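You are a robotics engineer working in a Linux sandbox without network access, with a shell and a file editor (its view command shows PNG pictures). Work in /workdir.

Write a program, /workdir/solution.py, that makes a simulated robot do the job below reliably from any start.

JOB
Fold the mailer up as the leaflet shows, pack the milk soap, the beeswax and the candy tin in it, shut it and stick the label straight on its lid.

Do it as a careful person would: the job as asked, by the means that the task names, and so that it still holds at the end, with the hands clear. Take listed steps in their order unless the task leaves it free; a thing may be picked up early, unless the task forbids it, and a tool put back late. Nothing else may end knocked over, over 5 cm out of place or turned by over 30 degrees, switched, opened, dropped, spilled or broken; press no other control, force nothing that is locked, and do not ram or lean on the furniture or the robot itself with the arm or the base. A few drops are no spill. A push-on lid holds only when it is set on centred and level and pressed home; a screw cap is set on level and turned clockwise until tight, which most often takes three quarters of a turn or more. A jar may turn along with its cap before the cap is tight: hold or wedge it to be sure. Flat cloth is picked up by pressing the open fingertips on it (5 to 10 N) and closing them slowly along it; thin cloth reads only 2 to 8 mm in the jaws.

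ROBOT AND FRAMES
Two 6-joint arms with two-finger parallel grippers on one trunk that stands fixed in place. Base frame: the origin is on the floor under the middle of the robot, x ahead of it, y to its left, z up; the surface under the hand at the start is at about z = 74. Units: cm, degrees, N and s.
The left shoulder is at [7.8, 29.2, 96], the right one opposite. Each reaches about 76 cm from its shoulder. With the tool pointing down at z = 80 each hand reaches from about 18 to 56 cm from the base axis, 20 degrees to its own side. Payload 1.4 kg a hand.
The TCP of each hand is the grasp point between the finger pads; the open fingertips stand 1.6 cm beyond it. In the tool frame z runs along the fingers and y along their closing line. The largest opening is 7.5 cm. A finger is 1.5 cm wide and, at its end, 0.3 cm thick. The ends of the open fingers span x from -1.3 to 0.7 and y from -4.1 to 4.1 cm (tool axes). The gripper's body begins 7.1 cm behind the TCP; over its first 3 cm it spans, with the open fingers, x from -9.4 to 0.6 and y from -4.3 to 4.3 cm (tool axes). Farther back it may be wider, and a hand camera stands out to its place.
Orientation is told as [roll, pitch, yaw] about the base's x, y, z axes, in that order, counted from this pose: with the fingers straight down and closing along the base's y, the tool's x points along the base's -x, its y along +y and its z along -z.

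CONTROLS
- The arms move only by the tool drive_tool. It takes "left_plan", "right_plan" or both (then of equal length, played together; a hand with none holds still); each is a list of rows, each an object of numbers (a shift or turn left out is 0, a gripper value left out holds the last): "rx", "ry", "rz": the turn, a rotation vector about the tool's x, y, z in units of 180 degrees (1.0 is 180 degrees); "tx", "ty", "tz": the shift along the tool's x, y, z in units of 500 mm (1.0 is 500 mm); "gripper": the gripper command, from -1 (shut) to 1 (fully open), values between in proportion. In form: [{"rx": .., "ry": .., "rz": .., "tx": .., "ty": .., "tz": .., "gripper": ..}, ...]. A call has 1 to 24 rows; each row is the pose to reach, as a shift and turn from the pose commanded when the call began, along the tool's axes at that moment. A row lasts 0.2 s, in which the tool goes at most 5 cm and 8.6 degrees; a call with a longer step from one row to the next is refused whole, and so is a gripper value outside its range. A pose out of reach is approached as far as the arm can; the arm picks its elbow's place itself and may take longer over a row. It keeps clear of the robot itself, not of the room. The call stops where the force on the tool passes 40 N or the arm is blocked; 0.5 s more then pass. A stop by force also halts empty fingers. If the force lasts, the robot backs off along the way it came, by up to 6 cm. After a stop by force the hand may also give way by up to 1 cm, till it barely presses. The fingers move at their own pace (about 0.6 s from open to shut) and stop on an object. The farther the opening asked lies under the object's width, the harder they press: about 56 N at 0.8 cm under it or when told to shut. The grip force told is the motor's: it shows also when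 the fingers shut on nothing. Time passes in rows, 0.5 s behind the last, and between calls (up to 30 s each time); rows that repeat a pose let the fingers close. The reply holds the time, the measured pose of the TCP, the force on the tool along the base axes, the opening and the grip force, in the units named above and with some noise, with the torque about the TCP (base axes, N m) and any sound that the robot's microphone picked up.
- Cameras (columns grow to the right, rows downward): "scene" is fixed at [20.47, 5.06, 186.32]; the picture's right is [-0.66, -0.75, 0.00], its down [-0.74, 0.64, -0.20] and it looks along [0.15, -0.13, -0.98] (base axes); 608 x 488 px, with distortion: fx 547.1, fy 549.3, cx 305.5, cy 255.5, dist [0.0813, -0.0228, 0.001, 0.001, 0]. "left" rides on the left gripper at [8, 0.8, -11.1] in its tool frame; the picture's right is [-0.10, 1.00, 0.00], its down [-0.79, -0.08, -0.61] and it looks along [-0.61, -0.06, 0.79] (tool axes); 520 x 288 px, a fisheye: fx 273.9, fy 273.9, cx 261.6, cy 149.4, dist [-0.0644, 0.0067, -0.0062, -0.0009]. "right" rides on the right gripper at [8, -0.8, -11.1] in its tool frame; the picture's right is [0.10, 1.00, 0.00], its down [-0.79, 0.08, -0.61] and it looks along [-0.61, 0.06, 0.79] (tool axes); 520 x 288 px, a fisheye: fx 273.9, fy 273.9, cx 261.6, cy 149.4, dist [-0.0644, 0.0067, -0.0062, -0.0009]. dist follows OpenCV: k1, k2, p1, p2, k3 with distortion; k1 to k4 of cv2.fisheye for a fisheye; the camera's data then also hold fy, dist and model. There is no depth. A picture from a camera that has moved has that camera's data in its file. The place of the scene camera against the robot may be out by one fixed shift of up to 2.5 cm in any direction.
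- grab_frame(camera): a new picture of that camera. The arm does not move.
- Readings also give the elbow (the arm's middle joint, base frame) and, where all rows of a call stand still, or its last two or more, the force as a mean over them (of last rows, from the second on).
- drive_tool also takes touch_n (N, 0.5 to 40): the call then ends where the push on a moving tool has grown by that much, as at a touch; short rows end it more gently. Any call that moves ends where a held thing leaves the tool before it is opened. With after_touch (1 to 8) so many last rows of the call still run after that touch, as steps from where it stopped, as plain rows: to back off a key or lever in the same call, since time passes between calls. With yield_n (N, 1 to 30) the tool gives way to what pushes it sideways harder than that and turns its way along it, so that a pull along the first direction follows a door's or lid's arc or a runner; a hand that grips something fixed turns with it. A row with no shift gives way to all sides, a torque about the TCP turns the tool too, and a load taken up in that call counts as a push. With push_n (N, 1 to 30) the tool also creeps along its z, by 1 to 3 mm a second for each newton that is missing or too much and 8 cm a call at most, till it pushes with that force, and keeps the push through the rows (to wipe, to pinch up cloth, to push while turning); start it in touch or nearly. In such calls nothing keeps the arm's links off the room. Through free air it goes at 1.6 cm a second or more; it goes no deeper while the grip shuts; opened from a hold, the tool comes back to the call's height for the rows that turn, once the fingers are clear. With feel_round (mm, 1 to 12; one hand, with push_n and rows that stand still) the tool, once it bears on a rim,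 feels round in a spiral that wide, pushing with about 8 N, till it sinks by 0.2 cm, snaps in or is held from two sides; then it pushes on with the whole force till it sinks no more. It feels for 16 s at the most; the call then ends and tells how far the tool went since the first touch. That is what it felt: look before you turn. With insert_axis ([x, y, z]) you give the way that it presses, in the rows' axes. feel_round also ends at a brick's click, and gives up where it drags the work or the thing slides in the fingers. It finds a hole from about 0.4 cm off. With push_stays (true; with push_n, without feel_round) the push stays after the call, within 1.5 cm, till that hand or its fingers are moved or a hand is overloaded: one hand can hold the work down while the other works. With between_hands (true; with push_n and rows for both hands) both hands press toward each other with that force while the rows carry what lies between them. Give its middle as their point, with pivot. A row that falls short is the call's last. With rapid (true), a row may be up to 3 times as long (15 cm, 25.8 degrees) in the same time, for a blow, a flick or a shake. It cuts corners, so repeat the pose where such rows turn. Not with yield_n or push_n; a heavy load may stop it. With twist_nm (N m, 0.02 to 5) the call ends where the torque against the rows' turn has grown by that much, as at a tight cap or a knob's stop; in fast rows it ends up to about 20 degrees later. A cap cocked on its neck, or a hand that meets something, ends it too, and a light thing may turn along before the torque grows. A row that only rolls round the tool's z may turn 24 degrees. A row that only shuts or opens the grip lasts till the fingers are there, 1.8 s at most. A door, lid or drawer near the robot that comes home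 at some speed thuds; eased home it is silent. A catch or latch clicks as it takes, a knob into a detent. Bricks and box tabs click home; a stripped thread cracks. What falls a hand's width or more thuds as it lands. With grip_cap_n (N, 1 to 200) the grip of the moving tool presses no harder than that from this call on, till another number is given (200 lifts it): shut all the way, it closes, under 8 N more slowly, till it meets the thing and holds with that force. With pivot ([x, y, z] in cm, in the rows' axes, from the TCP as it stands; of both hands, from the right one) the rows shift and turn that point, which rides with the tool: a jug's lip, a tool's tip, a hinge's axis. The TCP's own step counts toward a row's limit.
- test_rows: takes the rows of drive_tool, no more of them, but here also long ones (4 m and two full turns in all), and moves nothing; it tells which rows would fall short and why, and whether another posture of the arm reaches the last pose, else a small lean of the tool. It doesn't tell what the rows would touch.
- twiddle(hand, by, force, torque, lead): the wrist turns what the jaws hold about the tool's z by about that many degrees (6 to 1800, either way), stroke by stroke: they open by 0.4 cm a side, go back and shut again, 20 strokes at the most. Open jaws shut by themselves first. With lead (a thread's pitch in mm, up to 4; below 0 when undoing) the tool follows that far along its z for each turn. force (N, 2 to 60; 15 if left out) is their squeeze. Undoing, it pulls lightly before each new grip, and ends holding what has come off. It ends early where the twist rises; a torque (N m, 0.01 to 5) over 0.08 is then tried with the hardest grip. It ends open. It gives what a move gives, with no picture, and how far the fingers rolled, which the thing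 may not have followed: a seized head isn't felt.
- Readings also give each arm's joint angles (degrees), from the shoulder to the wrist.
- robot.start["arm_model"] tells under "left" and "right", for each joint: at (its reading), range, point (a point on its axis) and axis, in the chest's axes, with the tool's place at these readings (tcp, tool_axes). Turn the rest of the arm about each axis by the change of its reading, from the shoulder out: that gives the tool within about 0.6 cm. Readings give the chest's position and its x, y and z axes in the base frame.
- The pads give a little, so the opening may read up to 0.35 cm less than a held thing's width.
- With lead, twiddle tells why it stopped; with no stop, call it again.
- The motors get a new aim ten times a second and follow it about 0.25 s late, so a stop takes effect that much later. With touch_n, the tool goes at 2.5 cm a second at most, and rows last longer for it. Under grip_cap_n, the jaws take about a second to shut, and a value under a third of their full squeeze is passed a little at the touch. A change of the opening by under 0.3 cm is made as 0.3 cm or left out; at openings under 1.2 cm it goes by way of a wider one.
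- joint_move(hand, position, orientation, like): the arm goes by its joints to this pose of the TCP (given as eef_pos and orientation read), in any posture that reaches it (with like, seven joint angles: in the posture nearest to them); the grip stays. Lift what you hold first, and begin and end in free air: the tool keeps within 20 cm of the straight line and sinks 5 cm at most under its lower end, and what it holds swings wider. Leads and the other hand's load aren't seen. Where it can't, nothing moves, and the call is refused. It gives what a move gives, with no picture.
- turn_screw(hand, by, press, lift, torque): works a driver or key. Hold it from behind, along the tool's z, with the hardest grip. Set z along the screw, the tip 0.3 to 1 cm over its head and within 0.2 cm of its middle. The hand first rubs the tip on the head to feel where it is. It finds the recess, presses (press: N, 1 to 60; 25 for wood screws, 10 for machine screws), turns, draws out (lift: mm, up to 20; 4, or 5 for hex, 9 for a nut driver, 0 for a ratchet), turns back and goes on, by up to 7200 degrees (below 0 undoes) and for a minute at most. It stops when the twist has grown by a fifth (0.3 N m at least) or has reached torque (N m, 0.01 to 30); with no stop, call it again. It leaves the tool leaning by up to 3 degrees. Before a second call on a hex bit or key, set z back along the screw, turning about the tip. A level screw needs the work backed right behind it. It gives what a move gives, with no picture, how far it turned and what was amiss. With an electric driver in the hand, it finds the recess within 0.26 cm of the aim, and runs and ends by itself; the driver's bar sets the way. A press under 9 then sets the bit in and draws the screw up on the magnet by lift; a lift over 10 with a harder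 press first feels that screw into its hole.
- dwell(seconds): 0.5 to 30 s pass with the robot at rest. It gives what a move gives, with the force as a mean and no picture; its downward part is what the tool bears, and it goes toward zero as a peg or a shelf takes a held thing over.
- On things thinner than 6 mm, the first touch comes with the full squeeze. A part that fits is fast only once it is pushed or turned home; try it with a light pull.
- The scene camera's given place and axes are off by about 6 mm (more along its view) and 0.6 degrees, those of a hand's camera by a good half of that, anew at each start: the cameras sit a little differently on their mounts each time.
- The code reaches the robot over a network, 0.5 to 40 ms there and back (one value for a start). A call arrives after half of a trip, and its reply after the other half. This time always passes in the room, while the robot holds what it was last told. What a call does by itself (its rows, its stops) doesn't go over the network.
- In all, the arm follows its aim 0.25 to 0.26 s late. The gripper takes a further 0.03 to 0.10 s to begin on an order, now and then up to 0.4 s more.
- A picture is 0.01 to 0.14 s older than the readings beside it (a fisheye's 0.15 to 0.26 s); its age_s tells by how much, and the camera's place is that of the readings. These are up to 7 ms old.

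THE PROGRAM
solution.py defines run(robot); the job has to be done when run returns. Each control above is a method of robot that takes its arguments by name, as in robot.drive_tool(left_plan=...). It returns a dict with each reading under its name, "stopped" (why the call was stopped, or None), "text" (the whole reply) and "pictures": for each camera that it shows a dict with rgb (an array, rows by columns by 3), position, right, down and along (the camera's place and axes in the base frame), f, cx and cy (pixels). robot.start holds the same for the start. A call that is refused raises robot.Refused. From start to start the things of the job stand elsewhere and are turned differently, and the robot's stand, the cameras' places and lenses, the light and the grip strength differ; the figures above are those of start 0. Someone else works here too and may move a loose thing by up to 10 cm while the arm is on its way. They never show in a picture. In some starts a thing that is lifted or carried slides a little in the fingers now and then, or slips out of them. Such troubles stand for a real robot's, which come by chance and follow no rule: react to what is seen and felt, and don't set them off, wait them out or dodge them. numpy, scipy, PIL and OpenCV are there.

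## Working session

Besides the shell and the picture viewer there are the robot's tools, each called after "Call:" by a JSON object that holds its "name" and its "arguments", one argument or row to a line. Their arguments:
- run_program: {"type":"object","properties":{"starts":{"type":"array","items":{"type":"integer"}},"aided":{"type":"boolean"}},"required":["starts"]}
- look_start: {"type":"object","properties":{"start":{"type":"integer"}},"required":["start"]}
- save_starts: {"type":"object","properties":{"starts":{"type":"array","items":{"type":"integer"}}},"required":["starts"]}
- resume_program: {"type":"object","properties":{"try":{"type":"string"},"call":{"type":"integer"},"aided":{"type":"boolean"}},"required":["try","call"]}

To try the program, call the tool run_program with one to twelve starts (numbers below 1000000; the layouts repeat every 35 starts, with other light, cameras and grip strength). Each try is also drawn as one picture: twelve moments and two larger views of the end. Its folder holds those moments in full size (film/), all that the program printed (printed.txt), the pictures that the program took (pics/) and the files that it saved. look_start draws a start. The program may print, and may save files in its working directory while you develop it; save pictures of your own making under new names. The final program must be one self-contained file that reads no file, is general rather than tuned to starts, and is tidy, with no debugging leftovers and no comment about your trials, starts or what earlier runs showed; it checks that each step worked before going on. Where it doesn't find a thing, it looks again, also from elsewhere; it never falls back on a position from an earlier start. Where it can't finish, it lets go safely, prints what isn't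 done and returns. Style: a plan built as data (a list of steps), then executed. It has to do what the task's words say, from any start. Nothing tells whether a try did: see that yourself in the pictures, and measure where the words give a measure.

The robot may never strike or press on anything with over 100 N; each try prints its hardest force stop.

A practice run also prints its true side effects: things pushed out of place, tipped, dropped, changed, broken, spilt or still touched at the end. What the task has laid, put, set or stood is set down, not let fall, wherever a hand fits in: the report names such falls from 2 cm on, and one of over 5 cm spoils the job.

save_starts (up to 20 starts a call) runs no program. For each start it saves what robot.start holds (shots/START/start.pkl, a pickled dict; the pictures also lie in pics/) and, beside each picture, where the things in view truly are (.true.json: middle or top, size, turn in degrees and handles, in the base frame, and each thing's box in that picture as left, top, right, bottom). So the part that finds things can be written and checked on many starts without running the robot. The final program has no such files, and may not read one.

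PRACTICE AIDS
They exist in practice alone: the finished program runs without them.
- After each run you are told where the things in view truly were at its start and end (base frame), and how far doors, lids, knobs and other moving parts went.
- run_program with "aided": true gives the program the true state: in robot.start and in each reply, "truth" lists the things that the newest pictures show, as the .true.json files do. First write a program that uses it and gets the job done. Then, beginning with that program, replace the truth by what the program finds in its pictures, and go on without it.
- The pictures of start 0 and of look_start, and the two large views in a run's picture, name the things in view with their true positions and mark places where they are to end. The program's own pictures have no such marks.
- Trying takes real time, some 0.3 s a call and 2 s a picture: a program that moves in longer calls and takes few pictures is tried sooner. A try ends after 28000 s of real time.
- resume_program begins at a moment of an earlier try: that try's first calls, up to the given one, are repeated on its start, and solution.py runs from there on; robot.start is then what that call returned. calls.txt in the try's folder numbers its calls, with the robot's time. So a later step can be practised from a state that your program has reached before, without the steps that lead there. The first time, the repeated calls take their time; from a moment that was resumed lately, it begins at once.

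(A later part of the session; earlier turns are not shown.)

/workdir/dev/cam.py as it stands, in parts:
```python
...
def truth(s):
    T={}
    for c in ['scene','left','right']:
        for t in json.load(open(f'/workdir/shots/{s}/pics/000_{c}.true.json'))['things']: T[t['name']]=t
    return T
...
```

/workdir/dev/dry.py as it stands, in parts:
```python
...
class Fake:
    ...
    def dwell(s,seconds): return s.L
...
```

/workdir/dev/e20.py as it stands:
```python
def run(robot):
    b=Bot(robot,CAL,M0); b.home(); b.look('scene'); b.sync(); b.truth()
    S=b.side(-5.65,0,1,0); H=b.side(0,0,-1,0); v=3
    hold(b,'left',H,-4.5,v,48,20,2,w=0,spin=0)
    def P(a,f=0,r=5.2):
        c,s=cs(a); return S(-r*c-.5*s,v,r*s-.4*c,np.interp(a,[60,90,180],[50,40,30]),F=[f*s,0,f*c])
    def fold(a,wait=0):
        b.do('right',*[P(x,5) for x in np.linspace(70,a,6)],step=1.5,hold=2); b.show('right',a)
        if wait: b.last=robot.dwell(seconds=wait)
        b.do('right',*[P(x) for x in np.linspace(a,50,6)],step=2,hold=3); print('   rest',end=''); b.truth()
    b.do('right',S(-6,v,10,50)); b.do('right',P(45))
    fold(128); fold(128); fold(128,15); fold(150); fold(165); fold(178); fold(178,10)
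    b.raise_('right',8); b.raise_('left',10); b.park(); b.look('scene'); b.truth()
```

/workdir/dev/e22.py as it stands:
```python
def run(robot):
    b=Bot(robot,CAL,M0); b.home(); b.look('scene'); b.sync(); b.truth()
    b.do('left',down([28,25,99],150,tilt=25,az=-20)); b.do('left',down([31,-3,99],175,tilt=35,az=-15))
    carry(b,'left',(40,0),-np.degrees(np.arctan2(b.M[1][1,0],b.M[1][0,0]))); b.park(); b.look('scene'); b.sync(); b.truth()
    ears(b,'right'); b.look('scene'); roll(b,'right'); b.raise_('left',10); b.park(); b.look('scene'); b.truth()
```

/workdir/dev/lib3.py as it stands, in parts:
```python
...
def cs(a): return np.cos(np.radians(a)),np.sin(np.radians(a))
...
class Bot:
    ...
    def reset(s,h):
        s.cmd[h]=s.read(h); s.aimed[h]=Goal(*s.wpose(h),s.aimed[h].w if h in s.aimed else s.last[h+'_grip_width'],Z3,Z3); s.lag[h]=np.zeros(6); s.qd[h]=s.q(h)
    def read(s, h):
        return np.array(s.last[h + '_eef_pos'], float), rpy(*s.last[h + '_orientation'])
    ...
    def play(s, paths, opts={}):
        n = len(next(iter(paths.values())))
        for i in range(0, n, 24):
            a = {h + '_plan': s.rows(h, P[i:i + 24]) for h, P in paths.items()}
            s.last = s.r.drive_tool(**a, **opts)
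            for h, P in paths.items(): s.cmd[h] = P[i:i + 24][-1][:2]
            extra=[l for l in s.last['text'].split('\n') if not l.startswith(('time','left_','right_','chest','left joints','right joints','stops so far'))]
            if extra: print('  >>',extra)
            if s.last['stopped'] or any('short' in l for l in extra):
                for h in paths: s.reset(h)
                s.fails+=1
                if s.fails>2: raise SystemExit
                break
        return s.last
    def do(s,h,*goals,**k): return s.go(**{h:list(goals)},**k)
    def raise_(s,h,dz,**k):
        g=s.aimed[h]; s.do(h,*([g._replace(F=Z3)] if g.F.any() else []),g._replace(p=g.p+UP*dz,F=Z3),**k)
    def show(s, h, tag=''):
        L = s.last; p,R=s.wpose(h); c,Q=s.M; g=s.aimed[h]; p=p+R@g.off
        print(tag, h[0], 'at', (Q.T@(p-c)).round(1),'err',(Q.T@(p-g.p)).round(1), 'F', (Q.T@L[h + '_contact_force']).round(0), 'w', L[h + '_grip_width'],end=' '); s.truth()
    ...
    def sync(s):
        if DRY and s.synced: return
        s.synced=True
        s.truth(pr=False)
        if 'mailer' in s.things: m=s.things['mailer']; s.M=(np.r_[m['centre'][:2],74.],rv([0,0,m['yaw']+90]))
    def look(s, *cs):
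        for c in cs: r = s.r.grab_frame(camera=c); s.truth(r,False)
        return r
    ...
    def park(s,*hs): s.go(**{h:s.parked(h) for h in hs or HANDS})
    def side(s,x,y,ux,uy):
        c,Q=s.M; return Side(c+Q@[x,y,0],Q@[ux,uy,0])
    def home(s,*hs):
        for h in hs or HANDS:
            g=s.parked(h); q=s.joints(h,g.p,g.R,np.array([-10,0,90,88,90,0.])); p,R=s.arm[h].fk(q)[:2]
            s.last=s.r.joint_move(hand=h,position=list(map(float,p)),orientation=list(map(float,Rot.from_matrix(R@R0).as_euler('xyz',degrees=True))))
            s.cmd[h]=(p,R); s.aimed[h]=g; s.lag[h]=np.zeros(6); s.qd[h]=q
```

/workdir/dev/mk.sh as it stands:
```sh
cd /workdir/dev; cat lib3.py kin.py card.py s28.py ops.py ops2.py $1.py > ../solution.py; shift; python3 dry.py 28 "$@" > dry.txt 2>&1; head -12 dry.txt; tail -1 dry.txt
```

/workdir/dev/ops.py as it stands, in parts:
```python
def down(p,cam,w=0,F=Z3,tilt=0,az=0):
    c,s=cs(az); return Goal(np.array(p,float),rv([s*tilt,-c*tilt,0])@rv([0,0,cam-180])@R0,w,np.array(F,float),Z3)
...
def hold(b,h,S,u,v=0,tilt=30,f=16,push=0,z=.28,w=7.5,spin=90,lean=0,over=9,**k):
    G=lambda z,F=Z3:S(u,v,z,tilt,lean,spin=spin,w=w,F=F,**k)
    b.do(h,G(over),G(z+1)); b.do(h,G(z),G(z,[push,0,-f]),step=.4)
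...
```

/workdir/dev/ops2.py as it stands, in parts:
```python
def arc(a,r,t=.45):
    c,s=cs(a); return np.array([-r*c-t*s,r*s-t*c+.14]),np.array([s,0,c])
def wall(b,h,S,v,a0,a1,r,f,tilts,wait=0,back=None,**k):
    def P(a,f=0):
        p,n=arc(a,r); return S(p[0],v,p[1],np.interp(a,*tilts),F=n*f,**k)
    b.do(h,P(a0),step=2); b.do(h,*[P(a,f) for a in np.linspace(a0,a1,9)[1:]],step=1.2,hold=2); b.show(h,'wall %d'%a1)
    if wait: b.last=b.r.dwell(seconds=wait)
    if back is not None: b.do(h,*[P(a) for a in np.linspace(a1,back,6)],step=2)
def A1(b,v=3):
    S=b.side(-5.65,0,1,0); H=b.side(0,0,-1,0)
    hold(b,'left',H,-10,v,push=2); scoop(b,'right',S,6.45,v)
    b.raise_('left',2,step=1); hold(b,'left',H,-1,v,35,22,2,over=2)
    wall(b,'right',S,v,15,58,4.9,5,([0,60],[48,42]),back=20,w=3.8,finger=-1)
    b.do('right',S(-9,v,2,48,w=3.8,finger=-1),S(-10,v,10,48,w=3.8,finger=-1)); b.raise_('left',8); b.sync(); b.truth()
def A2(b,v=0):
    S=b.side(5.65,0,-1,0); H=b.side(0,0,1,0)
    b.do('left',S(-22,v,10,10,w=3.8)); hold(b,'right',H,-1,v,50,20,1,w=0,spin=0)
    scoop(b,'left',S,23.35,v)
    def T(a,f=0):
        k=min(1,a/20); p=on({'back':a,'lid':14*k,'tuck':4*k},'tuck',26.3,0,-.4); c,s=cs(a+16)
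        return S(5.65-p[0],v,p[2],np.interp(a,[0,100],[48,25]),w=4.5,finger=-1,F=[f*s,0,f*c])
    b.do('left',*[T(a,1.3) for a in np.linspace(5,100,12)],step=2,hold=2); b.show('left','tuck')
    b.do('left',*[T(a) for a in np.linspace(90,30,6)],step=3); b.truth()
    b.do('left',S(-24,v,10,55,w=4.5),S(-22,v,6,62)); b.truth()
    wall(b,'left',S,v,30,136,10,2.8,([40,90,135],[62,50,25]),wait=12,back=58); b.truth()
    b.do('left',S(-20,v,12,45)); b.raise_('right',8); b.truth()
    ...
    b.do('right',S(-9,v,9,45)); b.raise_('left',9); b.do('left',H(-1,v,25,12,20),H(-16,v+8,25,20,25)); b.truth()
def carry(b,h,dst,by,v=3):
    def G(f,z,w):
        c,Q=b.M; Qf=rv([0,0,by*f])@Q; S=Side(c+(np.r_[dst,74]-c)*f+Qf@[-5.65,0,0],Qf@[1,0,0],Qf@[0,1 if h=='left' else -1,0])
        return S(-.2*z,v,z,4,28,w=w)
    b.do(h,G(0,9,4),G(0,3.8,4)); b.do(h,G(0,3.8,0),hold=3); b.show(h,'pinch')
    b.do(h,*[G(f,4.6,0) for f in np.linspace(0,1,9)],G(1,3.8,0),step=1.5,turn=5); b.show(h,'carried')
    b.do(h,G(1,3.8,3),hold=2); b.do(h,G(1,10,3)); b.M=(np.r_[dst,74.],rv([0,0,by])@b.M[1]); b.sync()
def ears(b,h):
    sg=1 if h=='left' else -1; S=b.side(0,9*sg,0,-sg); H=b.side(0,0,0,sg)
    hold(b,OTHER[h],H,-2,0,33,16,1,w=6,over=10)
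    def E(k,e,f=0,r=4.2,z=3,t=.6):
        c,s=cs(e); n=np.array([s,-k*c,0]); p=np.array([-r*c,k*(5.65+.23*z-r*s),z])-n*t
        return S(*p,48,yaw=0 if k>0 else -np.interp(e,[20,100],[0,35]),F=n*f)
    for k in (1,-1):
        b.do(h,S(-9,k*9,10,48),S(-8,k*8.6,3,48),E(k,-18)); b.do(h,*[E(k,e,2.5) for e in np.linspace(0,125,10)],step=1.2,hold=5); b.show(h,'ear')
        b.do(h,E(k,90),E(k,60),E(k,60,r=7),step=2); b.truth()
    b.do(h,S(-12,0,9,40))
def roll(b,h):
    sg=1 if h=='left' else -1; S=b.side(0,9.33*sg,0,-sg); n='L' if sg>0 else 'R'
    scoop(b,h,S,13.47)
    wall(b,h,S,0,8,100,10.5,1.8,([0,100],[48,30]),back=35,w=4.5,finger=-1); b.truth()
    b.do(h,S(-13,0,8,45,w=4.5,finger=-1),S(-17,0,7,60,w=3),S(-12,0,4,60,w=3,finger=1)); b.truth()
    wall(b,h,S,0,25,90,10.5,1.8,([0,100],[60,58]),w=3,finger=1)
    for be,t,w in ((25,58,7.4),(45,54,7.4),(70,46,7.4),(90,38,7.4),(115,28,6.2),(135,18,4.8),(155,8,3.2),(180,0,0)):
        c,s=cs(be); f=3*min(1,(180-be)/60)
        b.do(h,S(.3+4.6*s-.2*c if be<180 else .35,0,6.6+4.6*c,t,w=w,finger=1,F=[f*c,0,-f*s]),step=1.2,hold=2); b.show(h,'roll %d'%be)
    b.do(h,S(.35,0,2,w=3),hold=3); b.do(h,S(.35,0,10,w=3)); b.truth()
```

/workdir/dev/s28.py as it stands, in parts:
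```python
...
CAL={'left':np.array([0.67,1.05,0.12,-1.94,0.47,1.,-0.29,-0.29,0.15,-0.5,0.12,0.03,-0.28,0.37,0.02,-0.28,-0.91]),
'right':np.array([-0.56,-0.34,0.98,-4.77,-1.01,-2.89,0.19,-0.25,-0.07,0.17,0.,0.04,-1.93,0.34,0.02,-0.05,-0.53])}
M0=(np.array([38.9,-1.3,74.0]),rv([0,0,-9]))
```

View /workdir/runs/031_start28/film.png

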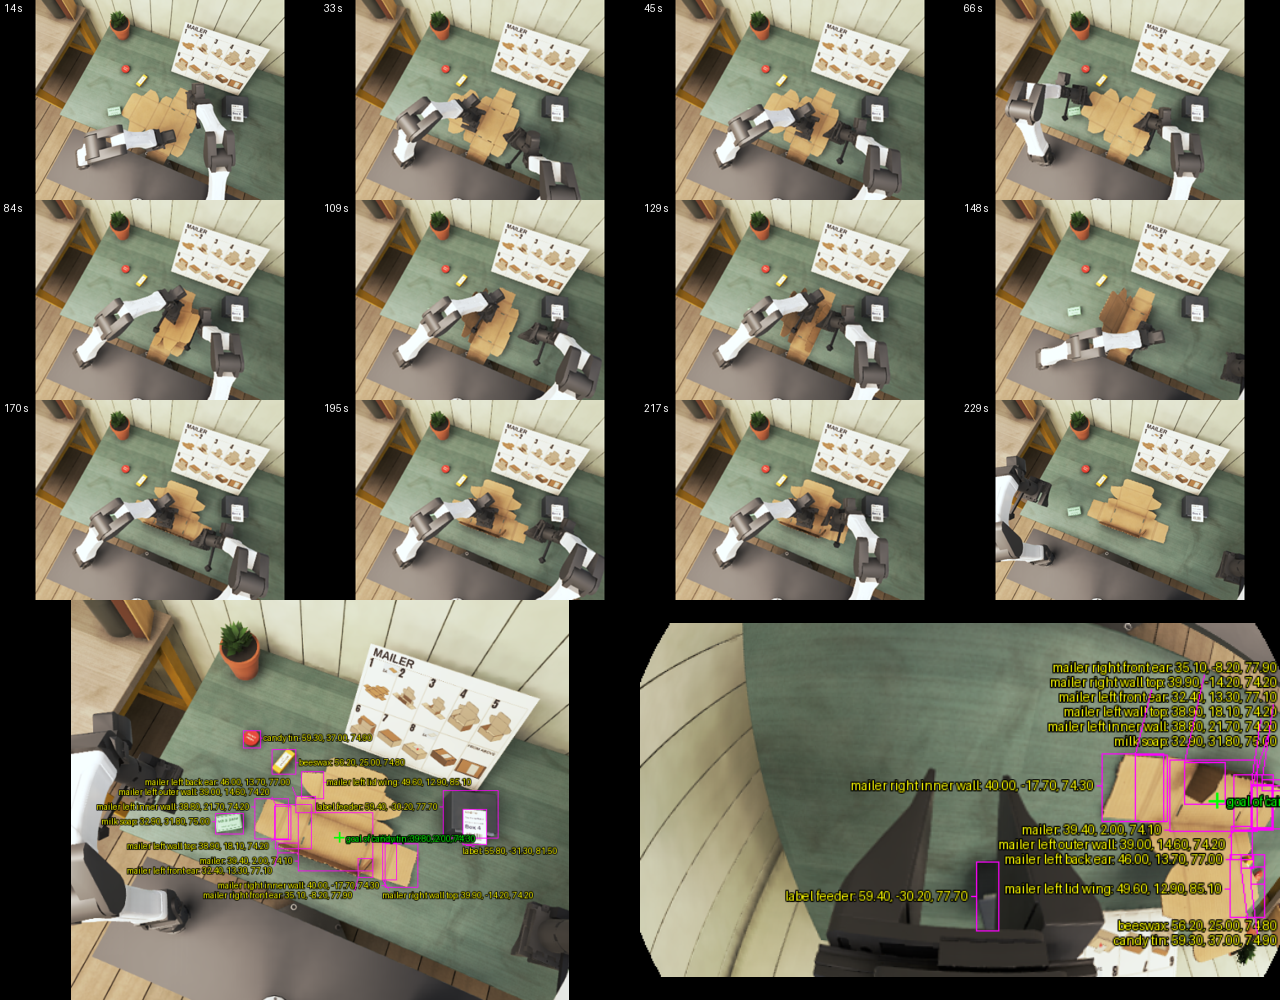

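```bash
cd /workdir && cat > dev/t1.py <<'E'
import sys; sys.path.insert(0,'dev')
from cam import *
import numpy as np
for s in range(35):
    T={t['name']:t for t in truth(s)}
    m=T['mailer']; l=T.get('label'); f=T.get('label feeder')
    print(s,'M',np.round(m['centre'][:2]),round((m['yaw']+90+180)%360-180),'lab',l and np.round(l['centre'][:2]),l and l['yaw'],'feed',f and (np.round(f['centre'][:2]),f['size']) , [np.round(T[k]['centre'][:2]).astype(int).tolist() if k in T else None for k in('milk soap','beeswax','candy tin')])
E
sed -n 1,40p dev/cam.py; python3 dev/t1.py; cat dev/lay.py | head -30
```

```text
import numpy as np, cv2, json, pickle
def project(cam,P):
    P=np.asarray(P,float); sh=P.shape[:-1]; d=P.reshape(-1,3)-np.asarray(cam['position'])
    x=d@np.asarray(cam['right']); y=d@np.asarray(cam['down']); z=d@np.asarray(cam['along'])
    k=cam['dist']
    if cam['model']=='fisheye':
        r=np.hypot(x,y)+1e-9; th=np.arctan2(r,z); t2=th*th
        s=th*(1+t2*(k[0]+t2*(k[1]+t2*(k[2]+t2*k[3]))))/r
        u,v=x*s,y*s
    else:
        x,y=x/z,y/z; r2=x*x+y*y; s=1+r2*(k[0]+r2*(k[1]+r2*k[4]))
        u=x*s+2*k[2]*x*y+k[3]*(r2+2*x*x); v=y*s+k[2]*(r2+2*y*y)+2*k[3]*x*y
    return np.stack([cam['f']*u+cam['cx'],cam['fy']*v+cam['cy']],-1).reshape(*sh,2)
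def truth(s):
    T={}
    for c in ['scene','left','right']:
        for t in json.load(open(f'/workdir/shots/{s}/pics/000_{c}.true.json'))['things']: T[t['name']]=t
    return T
def start(s): return pickle.load(open(f'/workdir/shots/{s}/start.pkl','rb'))
from cam import *
import sys
ims=[]; sc=2.3
for s in range(35):
    c=start(s)['pictures']['scene']; X,Y=np.meshgrid(np.arange(100,8,-1/sc),np.arange(66,-66,-1/sc),indexing='ij')
    uv=project(c,np.stack([X,Y,74+0*X],-1)).astype(np.float32); im=cv2.remap(c['rgb'][...,::-1].copy(),uv[...,0],uv[...,1],1)
    for x in (20,40,60,80): cv2.line(im,(0,int((100-x)*sc)),(8,int((100-x)*sc)),(0,255,255),1); cv2.circle(im,(int(66*sc),int((100-x)*sc)),2,(0,0,255),-1)
    cv2.putText(im,str(s),(10,16),0,.6,(0,0,255),2); ims.append(np.pad(im,((0,2),(0,2),(0,0))))
cv2.imwrite('v.jpg',np.vstack([np.hstack(ims[k:k+5]) for k in range(0,35,5)]))Traceback (most recent call last):
  File "/workdir/dev/t1.py", line 5, in <module>
    T={t['name']:t for t in truth(s)}
       ~^^^^^^^^
TypeError: string indices must be integers, not 'str'
```

```bash
cd /workdir && sed -i "s/T={t\['name'\]:t for t in truth(s)}/T=truth(s)/" dev/t1.py && python3 dev/t1.py | sed 's/array//g' && cd dev && python3 lay.py
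```

```text
0 M [33.  0.] 13 lab [ 40. -45.] -114.0 feed None [[46, 26], [62, 18], [34, 39]]
1 M [25. -2.] 14 lab [ 39. -42.] -92.0 feed None [[49, 22], [30, 29], [56, 32]]
2 M [38.  9.] 0 lab [ 59. -28.] -94.0 feed None [[57, 48], [52, 34], [60, 29]]
3 M [45.  5.] -27 lab [ 43. -34.] -103.0 feed None [[46, 32], [64, 24], [49, 43]]
4 M [ 39. -11.] 122 lab [ 42. -41.] -87.0 feed None [[50, 21], [26, 29], [55, 39]]
5 M [32.  1.] -18 lab [ 47. -27.] -87.0 feed None [[27, 38], [37, 32], [38, 48]]
6 M [36. 12.] -13 lab [ 44. -33.] -91.0 feed None [[31, 32], [35, 44], [56, 28]]
7 M [ 33. -16.] 16 lab [ 57. -38.] -92.0 feed None [[27, 39], [45, 18], [49, 36]]
8 M [43.  5.] -11 lab [ 56. -36.] -79.0 feed None [[58, 34], [46, 36], [34, 31]]
9 M [40. -9.] 142 lab [ 55. -42.] -125.0 feed None [[27, 27], [40, 38], [51, 30]]
10 M [39.  4.] 25 lab [ 46. -26.] -96.0 feed None [[36, 37], [40, 27], [48, 31]]
11 M [38. -0.] 65 lab [ 32. -34.] -91.0 feed (([ 36., -34.]), [12.0, 11.8, 7.5]) [[51, 44], [41, 37], [65, 24]]
12 M [44.  7.] -35 lab [ 69. -28.] -91.0 feed None [[65, 49], [48, 55], [62, 37]]
13 M [38. 10.] -6 lab [ 49. -20.] -103.0 feed None [[29, 46], [69, 28], [54, 30]]
14 M [39. -8.] 58 lab [ 34. -43.] -72.0 feed (([ 38., -42.]), [12.0, 11.8, 7.5]) [[41, 47], [46, 35], [50, 24]]
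15 M [27. -1.] -13 lab [ 30. -33.] -90.0 feed None [[36, 35], [48, 21], [43, 49]]
16 M [46. 21.] -17 lab [ 63. -23.] -111.0 feed None [[41, 55], [76, 36], [77, 22]]
17 M [30.  7.] 4 lab [ 37. -37.] -59.0 feed None [[41, 41], [48, 49], [46, 33]]
18 M [42. -0.] 122 lab [ 34. -36.] -123.0 feed (([ 38., -38.]), [12.0, 11.8, 7.5]) [[40, 38], [52, 23], [26, 44]]
19 M [50. -1.] -127 lab [ 47. -38.] -78.0 feed (([ 51., -37.]), [12.0, 11.8, 7.5]) [[51, 30], [38, 44], [50, 53]]
20 M [40.  5.] -10 lab [ 49. -23.] -52.0 feed None [[44, 39], [64, 44], [58, 24]]
21 M [47. -4.] 7 lab [ 62. -30.] -122.0 feed None [[48, 34], [50, 25], [61, 26]]
22 M [53.  2.] -170 lab [ 38. -33.] -66.0 feed (([ 42., -31.]), [12.0, 11.8, 7.5]) [[38, 46], [38, 27], [56, 42]]
23 M [35.  4.] -19 lab [ 56. -35.] -60.0 feed None [[37, 42], [54, 45], [58, 24]]
24 M [42. -6.] -30 lab [ 68. -50.] -63.0 feed None [[42, 24], [64, 6], [58, 31]]
25 M [28.  2.] -14 lab [ 48. -45.] -64.0 feed None [[57, 26], [46, 21], [30, 34]]
26 M [45.  2.] -10 lab [ 51. -34.] -83.0 feed None [[60, 26], [65, 44], [74, 20]]
27 M [36.  7.] 28 lab [ 44. -36.] -56.0 feed (([ 47., -34.]), [12.0, 11.8, 7.5]) [[40, 27], [64, 35], [41, 44]]
28 M [39. -1.] -9 lab [ 56. -31.] -74.0 feed (([ 59., -30.]), [12.0, 11.8, 7.5]) [[42, 25], [57, 22], [59, 37]]
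29 M [ 41. -16.] -12 lab [ 65. -43.] -109.0 feed None [[45, 18], [64, 27], [34, 4]]
30 M [ 47. -13.] 32 lab [ 67. -46.] -88.0 feed None [[39, 34], [61, 26], [39, 17]]
31 M [44. -6.] 18 lab [ 56. -51.] -66.0 feed None [[59, 18], [56, 29], [68, 19]]
32 M [44.  5.] -22 lab [ 45. -38.] -84.0 feed None [[54, 36], [66, 26], [39, 28]]
33 M [27.  7.] 4 lab [ 46. -30.] -103.0 feed None [[54, 32], [47, 57], [25, 41]]
34 M [37. 10.] -3 lab [ 59. -19.] -105.0 feed None [[52, 33], [42, 42], [31, 37]]
```

View /workdir/dev/v.jpg

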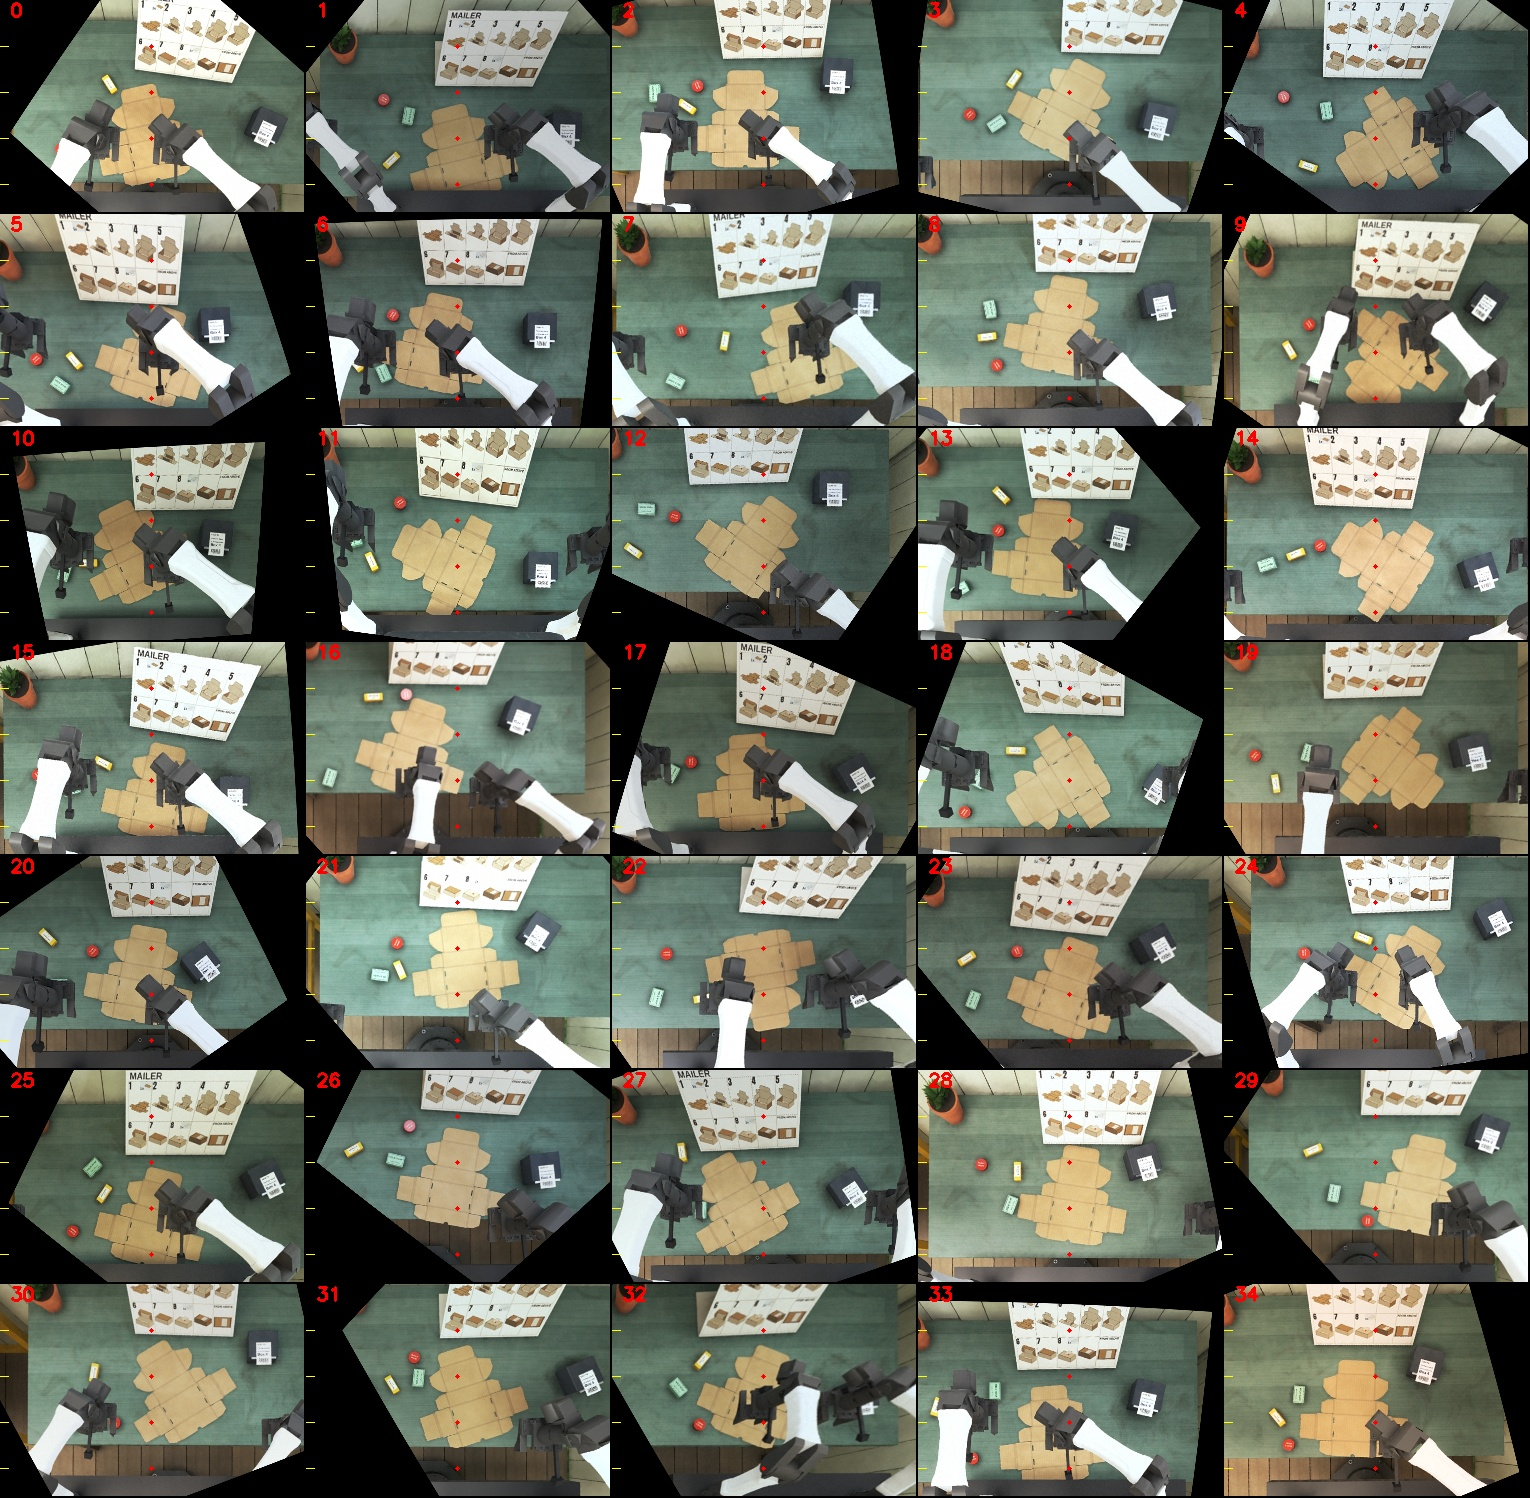

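```bash
cd /workdir
sed -i "s/for h in paths: s.reset(h)/for h in HANDS: s.reset(h)/" dev/lib3.py; sed -i "s/carry(b,'left',(40,0)/carry(b,'left',(37,11)/" dev/e22.py; MD=37.9,-1.2,85 sh dev/mk.sh e22
```

```text
dry ok, unreachable rows 0 time 86.3 calls 41
dry ok, unreachable rows 0 time 86.3 calls 41
```

Call:
{"name": "resume_program", "arguments": {
  "try": "030_start28",
  "call": 56,
  "aided": true
}}

```text
start 28: the program ran to its end; ended at 228 s after 47 calls; force stops 0; side effects: none; picture: runs/032_start28/film.png
truly, at the start (base frame, cm): mailer middle [38.9, -1.3, 74.1], turned -99.0 degrees; milk soap middle [42.3, 24.6, 75.0], turned -20.0 degrees; mailer inside top [39.3, -1.3, 74.3], turned -99.0 degrees; beeswax middle [56.7, 21.8, 74.8], turned -180.0 degrees; candy tin middle [59.3, 37.0, 74.9], turned -98.0 degrees; label middle [55.8, -31.3, 81.5], turned -74.0 degrees; mailer right inner wall middle [35.9, -20.8, 74.1], turned to 0.0 degrees (shut 90.0, open 0.0); mailer right wall top middle [36.5, -17.3, 74.1], turned to 0.0 degrees (shut 90.0, open 0.0); mailer right outer wall middle [37.0, -13.7, 74.1], turned to -0.0 degrees (shut 90.0, open 0.0); label feeder middle [59.4, -30.2, 77.7], turned -74.0 degrees; mailer right front ear middle [28.5, -11.3, 74.1], turned to -0.0 degrees (shut 90.0, open 0.0); mailer right back ear middle [45.8, -14.0, 74.1], turned to 0.0 degrees (shut 90.0, open 0.0)
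truly, at the end (base frame, cm): mailer middle [36.2, 10.9, 74.1], turned -90.0 degrees; milk soap middle [37.8, 36.6, 75.0], turned -4.0 degrees; mailer inside top [36.6, 10.9, 74.3], turned -90.0 degrees; beeswax middle [56.2, 25.0, 74.8], turned 166.0 degrees; candy tin middle [59.3, 37.0, 74.9], turned -98.0 degrees; label middle [55.8, -31.3, 81.5], turned -74.0 degrees; mailer left inner wall middle [36.1, 30.6, 74.2], turned to 0.0 degrees (shut 90.0, open 0.0); mailer left front ear middle [29.2, 22.4, 77.0], turned to 0.0 degrees (shut 90.0, open 0.0); mailer left wall top middle [36.1, 27.1, 74.2], turned to 0.0 degrees (shut 90.0, open 0.0); mailer left lid wing middle [46.8, 21.6, 85.1], turned to 0.1 degrees (shut 90.0, open 0.0); mailer left outer wall middle [36.1, 23.5, 74.2], turned to 0.2 degrees (shut 90.0, open 0.0); mailer left back ear middle [43.1, 22.5, 77.0], turned to -0.2 degrees (shut 90.0, open 0.0); mailer front wall middle [29.2, 10.9, 77.1], turned to 66.2 degrees (shut 90.0, open 0.0); mailer lid middle [46.8, 11.0, 85.1], turned to 0.3 degrees (shut 90.0, open 0.0); mailer tuck flap middle [50.3, 11.0, 92.7], turned to -0.8 degrees (shut 90.0, open 0.0); label feeder middle [59.4, -30.2, 77.7], turned -74.0 degrees
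truly, parts that move: mailer right inner wall turns from 90 (shut) to 0 (open) degrees: 0 at the start, 0 to 109.7 on the way, 61.1 at the end; mailer right wall top turns from 90 (shut) to 0 (open) degrees: 0 at the start, 0 to 57 on the way, 27 at the end; mailer right outer wall turns from 90 (shut) to 0 (open) degrees: -0 at the start, -0 to 96.4 on the way, 51.3 at the end; mailer right front ear turns from 90 (shut) to 0 (open) degrees: -0 at the start, -0 to 126.3 on the way, 69.2 at the end; mailer right back ear turns from 90 (shut) to 0 (open) degrees: 0 at the start, -0.2 to 126.3 on the way, 68.7 at the end; mailer tuck flap turns from 90 (shut) to 0 (open) degrees: -0.8 at the start, -0.8 to -0.8 on the way, -0.8 at the end; mailer left lid wing turns from 90 (shut) to 0 (open) degrees: 0.1 at the start, 0.1 to 0.1 on the way, 0.1 at the end; mailer lid turns from 90 (shut) to 0 (open) degrees: 0.7 at the start, 0.3 to 0.7 on the way, 0.3 at the end
ear r at [ 3.2 -6.3  4.3] err [0.6 0.7 1.3] F [-2. -1.  1.] w 0.0 | M [36.2, 11.1, 74.1] 0.0 t0 back 68 beR 126 feR 66 front 70
| M [36.2, 11.1, 74.1] 0.0 t0 back 68 beR 66 feR 66 front 70
walk 1.2 r at [  0.7 -21.1   2.4] err [-0.   1.5  1.1] F [1. 1. 2.] w 3.84 | M [36.2, 11.1, 74.1] 0.0 t0 back 68 beR 66 feR 66 front 70 inR 5 outR 10 topR 6
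in r at [ -0.1 -21.6   1.1] err [-0.1 -0.3 -0.1] F [-3. -0.  1.] w 3.84 | M [36.2, 11.1, 74.1] 0.0 t0 back 68 beR 66 feR 66 front 70 inR 3 outR 5 topR 4
wall 100 r at [-0.1 -7.6 10.7] err [-0.1  0.3  0.2] F [-3. -3.  1.] w 4.51 | M [36.2, 11.1, 74.1] 0.0 t0 back 66 beR 94 feR 94 front 68 inR 8 outR 92 topR 9
| M [36.2, 11.1, 74.1] 0.0 t0 back 66 beR 66 feR 66 front 68 outR 44
| M [36.2, 11.1, 74.1] 0.0 t0 back 66 beR 66 feR 66 front 68 outR 44
wall 90 r at [-0.3 -9.5 10.8] err [-0.3  0.2  0.2] F [-2. -2.  2.] w 2.97 | M [36.2, 11.1, 74.1] 0.0 t0 back 66 beR 88 feR 88 front 67 inR 3 outR 87 topR 4
roll 25 r at [-0.2 -7.2 10.8] err [-0.2  0.1 -0. ] F [-2. -2.  2.] w 7.42 | M [36.2, 11.1, 74.1] 0.0 t0 back 66 beR 97 feR 97 front 67 inR 10 outR 93 topR 12
roll 45 r at [-0.2 -5.7 10. ] err [-0.2  0.2  0.2] F [-1. -2.  2.] w 7.42 | M [36.2, 11.1, 74.1] 0.0 t0 back 66 beR 105 feR 106 front 68 inR 13 outR 96 topR 22
roll 70 r at [-0.1 -4.5  8.2] err [-0.1  0.2  0.1] F [-2. -1.  2.] w 7.42 | M [36.2, 11.1, 74.1] 0.0 t0 back 66 beR 107 feR 108 front 67 inR 16 outR 96 topR 50
roll 90 r at [-0.1 -4.4  6.4] err [-0.1 -0.  -0.2] F [-2. -1.  3.] w 7.42 | M [36.2, 11.1, 74.1] 0.0 t0 back 66 beR 105 feR 106 front 67 inR 38 outR 94 topR 57
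roll 115 r at [-0.  -5.   4.9] err [-0.  -0.2  0.3] F [-2. -1.  4.] w 6.27 | M [36.2, 11.1, 74.1] 0.0 t0 back 65 beR 100 feR 100 front 66 inR 73 outR 92 topR 46
roll 135 r at [ 0.1 -5.3  4.3] err [0.1 0.4 0.9] F [-2. -1.  4.] w 4.82 | M [36.2, 11.1, 74.1] 0.0 t0 back 65 beR 92 feR 92 front 66 inR 87 outR 90 topR 43
roll 155 r at [ 0.1 -6.1  3.8] err [0.1 0.8 1.4] F [-1. -1.  8.] w 3.42 | M [36.2, 11.1, 74.1] 0.0 t0 back 65 beR 89 feR 89 front 66 inR 106 outR 89 topR 34
roll 180 r at [ 0.1 -7.7  3.7] err [0.1 1.3 1.7] F [-4. -6.  5.] w 3.19 | M [36.2, 11.1, 74.1] 0.0 t0 back 65 beR 89 feR 89 front 66 inR 110 outR 89 topR 32
  >> ['stopped in row 3 (right hand): the held thing left the tool; the commanded pose is now the measured one']
| M [36.2, 10.9, 74.1] 0.0 t0 back 65 beR 69 feR 69 front 66 inR 61 outR 51 topR 27
| M [36.2, 10.9, 74.1] 0.0 t0 back 65 beR 69 feR 69 front 66 inR 61 outR 51 topR 27
```

```bash
cd /workdir
python3 - <<'E'
s=open('dev/e20.py').read()
s=s.replace("if wait: b.last=robot.dwell(seconds=wait)","for i in range(wait): b.last=robot.dwell(seconds=30); b.truth()").replace("fold(128); fold(128); fold(128,15); fold(150); fold(165); fold(178); fold(178,10)","fold(131,1); fold(131,1); fold(131,2); b.last=robot.dwell(seconds=30); b.truth()")
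open('dev/e23.py','w').write(s)
E
MD=37.9,-1.2,85 sh dev/mk.sh e23
```

```text
dry ok, unreachable rows 0 time 29.1 calls 13
dry ok, unreachable rows 0 time 29.1 calls 13
```

Call:
{"name": "resume_program", "arguments": {
  "try": "028_start28",
  "call": 35,
  "aided": true
}}

```text
start 28: the program ran to its end; ended at 246 s after 22 calls; force stops 0; side effects: none; picture: runs/033_start28/film.png
truly, at the start (base frame, cm): mailer middle [38.9, -1.3, 74.1], turned -99.0 degrees; milk soap middle [42.3, 24.6, 75.0], turned -20.0 degrees; mailer inside top [39.3, -1.3, 74.3], turned -99.0 degrees; beeswax middle [56.7, 21.8, 74.8], turned -180.0 degrees; candy tin middle [59.3, 37.0, 74.9], turned -98.0 degrees; label middle [55.8, -31.3, 81.5], turned -74.0 degrees; mailer right inner wall middle [35.9, -20.8, 74.1], turned to 0.0 degrees (shut 90.0, open 0.0); mailer right wall top middle [36.5, -17.3, 74.1], turned to 0.0 degrees (shut 90.0, open 0.0); mailer right outer wall middle [37.0, -13.7, 74.1], turned to -0.0 degrees (shut 90.0, open 0.0); label feeder middle [59.4, -30.2, 77.7], turned -74.0 degrees; mailer right front ear middle [28.5, -11.3, 74.1], turned to -0.0 degrees (shut 90.0, open 0.0); mailer right back ear middle [45.8, -14.0, 74.1], turned to 0.0 degrees (shut 90.0, open 0.0)
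truly, at the end (base frame, cm): mailer middle [38.0, -1.3, 74.1], turned -4.0 degrees; milk soap middle [32.9, 31.8, 75.0], turned -58.0 degrees; mailer inside top [38.0, -0.9, 74.3], turned -4.0 degrees; beeswax middle [56.2, 25.0, 74.8], turned 166.0 degrees; candy tin middle [59.3, 37.0, 74.9], turned -98.0 degrees; label middle [55.8, -31.3, 81.5], turned -74.0 degrees; mailer tuck flap middle [40.0, 24.7, 74.2], turned to 0.0 degrees (shut 90.0, open 0.0); mailer left lid wing middle [28.8, 17.2, 74.2], turned to 0.1 degrees (shut 90.0, open 0.0); mailer lid middle [39.3, 16.3, 74.2], turned to 0.3 degrees (shut 90.0, open 0.0); label feeder middle [59.4, -30.2, 77.7], turned -74.0 degrees; mailer left front ear middle [26.0, -6.6, 77.2], turned to 0.0 degrees (shut 90.0, open 0.0); mailer left back ear middle [27.2, 8.4, 74.2], turned to 0.0 degrees (shut 90.0, open 0.0); mailer front wall middle [37.5, -7.5, 77.3], turned to 79.1 degrees (shut 90.0, open 0.0); mailer right lid wing middle [49.9, 15.5, 74.2], turned to 0.0 degrees (shut 90.0, open 0.0); mailer back wall middle [38.7, 7.6, 74.1], turned to -0.0 degrees (shut 90.0, open 0.0); mailer right front ear middle [48.9, -8.4, 77.2], turned to 0.1 degrees (shut 90.0, open 0.0)
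truly, parts that move: mailer right inner wall turns from 90 (shut) to 0 (open) degrees: 0 at the start, 0 to 0 on the way, 0 at the end; mailer right wall top turns from 90 (shut) to 0 (open) degrees: 0 at the start, 0 to 0 on the way, 0 at the end; mailer right outer wall turns from 90 (shut) to 0 (open) degrees: -0 at the start, -0 to 0.1 on the way, -0 at the end; mailer right front ear turns from 90 (shut) to 0 (open) degrees: -0 at the start, -0 to 0.2 on the way, 0.1 at the end; mailer right back ear turns from 90 (shut) to 0 (open) degrees: 0 at the start, 0 to 0 on the way, 0 at the end; mailer tuck flap turns from 90 (shut) to 0 (open) degrees: 0 at the start, 0 to 0 on the way, 0 at the end; mailer left lid wing turns from 90 (shut) to 0 (open) degrees: 0.1 at the start, 0.1 to 0.1 on the way, 0.1 at the end; mailer lid turns from 90 (shut) to 0 (open) degrees: 0.4 at the start, 0.3 to 0.4 on the way, 0.3 at the end
| M [37.9, -1.2, 74.2] 85.0 t0 front 65
131 r at [-1.9  2.8  4.3] err [ 0.7 -0.2  0.1] F [-3.  2.  3.] w 0.0 | M [37.9, -1.2, 74.1] 85.0 t0 front 132
| M [37.9, -1.2, 74.1] 85.0 t0 front 133
   rest| M [37.9, -1.2, 74.1] 85.0 t0 front 79
131 r at [-1.9  2.8  4.6] err [ 0.7 -0.2  0.4] F [-1.  1.  2.] w 0.0 | M [37.9, -1.2, 74.1] 85.0 t0 front 130
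| M [37.9, -1.2, 74.1] 85.0 t0 front 131
   rest| M [37.9, -1.2, 74.1] 85.0 t0 front 79
131 r at [-1.8  2.8  4.6] err [ 0.9 -0.2  0.4] F [-2.  1.  3.] w 0.0 | M [37.9, -1.2, 74.1] 85.0 t0 front 132
| M [38.0, -1.2, 74.1] 85.0 t0 front 133
| M [38.0, -1.3, 74.1] 85.0 t0 front 133
   rest| M [38.0, -1.3, 74.1] 85.0 t0 front 79
| M [38.0, -1.3, 74.1] 86.0 t0 front 79
| M [38.0, -1.3, 74.1] 86.0 t0 front 79
```

```bash
cd /workdir
python3 - <<'E'
s=open('dev/ops2.py').read()
a=s.index("    b.do('left',*[T(a,1.3)"); c=s.index('def carry')
s=s[:a]+'''    b.do('left',*[T(a,1.3) for a in np.linspace(5,110,12)],step=2.5,hold=2); b.show('left','tuck')
    b.do('left',*[T(a) for a in np.linspace(95,48,4)],S(-20,v,21,40,w=4.5,finger=-1),S(-22,v,12,60),S(-12,v,6,62)); b.truth()
    tl=([40,90,135,160],[62,50,25,15])
    wall(b,'left',S,v,32,132,5.3,5.5,tl)
    G=lambda u,z:H(u,v,z,50); b.do('right',G(-1,.3),G(-1.5,1),G(-12,7),G(-21,8),step=2.5)
    wall(b,'left',S,v,None,160,5.3,12,tl,wait=5,back=80); b.do('left',S(-9,v,6,45),S(-16,v,12,35)); b.truth()
def A3(b,v=0):
    S=b.side(-5.65,0,1,0); H=b.side(0,0,-1,0)
    b.do('right',S(-9,v,6,55)); b.do('left',H(-16,v,26,20,25),H(3,v,26,3,20),H(3,v,12,3),H(3,v,3,3)); hold(b,'left',H,-1,v,3,20,2,w=0,spin=0,over=2); b.truth()
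    b.do('right',S(-8,v,1,55)); tl=([30,130,160],[55,45,35])
    wall(b,'right',S,v,12,130,5.2,5.5,tl); b.raise_('left',10); b.do('left',H(-1,v,26,3,20),H(-16,v+8,27,20,25))
    wall(b,'right',S,v,None,160,5.2,12,tl,wait=5,back=80); b.do('right',S(-5,v,10,35)); b.truth()
'''+s[c:]
s=s.replace("    b.do(h,P(a0),step=2); b.do(h,*[P(a,f) for a in np.linspace(a0,a1,9)[1:]],step=1.2,hold=2)","    b.do(h,*([P(a,f) for a in np.linspace(a0,a1,9)] if a0 is not None else [P(145,f*.8),P(a1,f)]),step=1.2,hold=2)").replace("p,n=arc(a,r); return S(p[0],v,p[1],np.interp(a,*tilts),F=n*f,**k)","p,n=arc(a,r); return S(p[0],v,p[1],np.interp(a,*tilts),F=n*f*(a!=a0),**k)")
a=s.index('def ears'); c=s.index('def roll')
s=s[:a]+'''def ears(b,h):
    sg=1 if h=='left' else -1; S=b.side(0,9*sg,0,-sg); H=b.side(0,0,0,sg)
    hold(b,OTHER[h],H,-2,0,33,16,1,w=5,over=10)
    def E(k,e,f=0,r=4.2,z=3,t=.6):
        c,s=cs(e); n=np.array([s,-k*c,0]); p=np.array([-r*c,k*(5.75-r*s),z])-n*t
        return S(*p,48,yaw=0 if k>0 else -np.interp(e,[20,100,155],[0,35,55]),F=n*f)
    for k in (-1,1):
        b.do(h,S(-9,k*10,10,48),S(-7,k*11.5,3,48),E(k,-62)); b.do(h,*[E(k,e,2.5) for e in np.linspace(-45,155,12)],step=1.5,hold=12); b.show(h,'ear')
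        b.do(h,E(k,120),E(k,75),E(k,65,r=7),step=2.5); b.truth()
    b.do(h,S(-12,0,9,40))
def restore(b,h):
    sg=1 if h=='left' else -1; S=b.side(0,9*sg,0,-sg)
    b.do(h,S(-8,9.5,6,48),S(1,9.5,4.5,48)); b.do(h,S(1,6.2,4.5,48,F=[0,-3,0]),step=1); b.show(h,'front'); b.do(h,S(1,9.5,4.5,48),S(-9,9,10,48)); b.truth()
    b.do(h,S(-9,-11,13,48),S(-2,-11,13,48)); b.do(h,S(-2,-4.5,13,48,F=[0,1,0]),step=1.5); b.show(h,'back'); b.do(h,S(-2,-9,13,48),S(-10,-9,13,48)); b.truth()
'''+s[c:]
open('dev/ops2.py','w').write(s)
E
cat > dev/e24.py <<'E'
def run(robot):
    b=Bot(robot,CAL,M0); b.home(); b.look('scene'); b.sync(); b.truth()
    A1(b); A2(b); A3(b); b.park('right')
    b.do('left',down([28,25,99],150,tilt=25,az=-20)); b.do('left',down([31,-3,99],175,tilt=35,az=-15))
    carry(b,'left',(37,8),-np.degrees(np.arctan2(b.M[1][1,0],b.M[1][0,0]))); b.park(); b.look('scene'); b.sync(); b.truth()
    ears(b,'left'); b.raise_('right',10); b.park(); b.sync()
    ears(b,'right'); restore(b,'right'); roll(b,'right'); b.raise_('left',10); b.park(); b.look('scene'); b.truth()
E
MD=37.9,-1.2,85 sh dev/mk.sh e24
```

```text
call 36 gap 0.5 body 9.7 margin 30 table 7.6 [6, 13]
call 37 gap 0.8 body 10.5 margin 18 table 7.6 [6, 13]
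call 58 gap 11.8 body -2.0 margin 33 table 4.6 [13, 15]
call 70 gap 11.3 body -0.6 margin 34 table 4.3 [15, 13]
dry ok, unreachable rows 0 time 232.2 calls 100
dry ok, unreachable rows 0 time 232.2 calls 100
```

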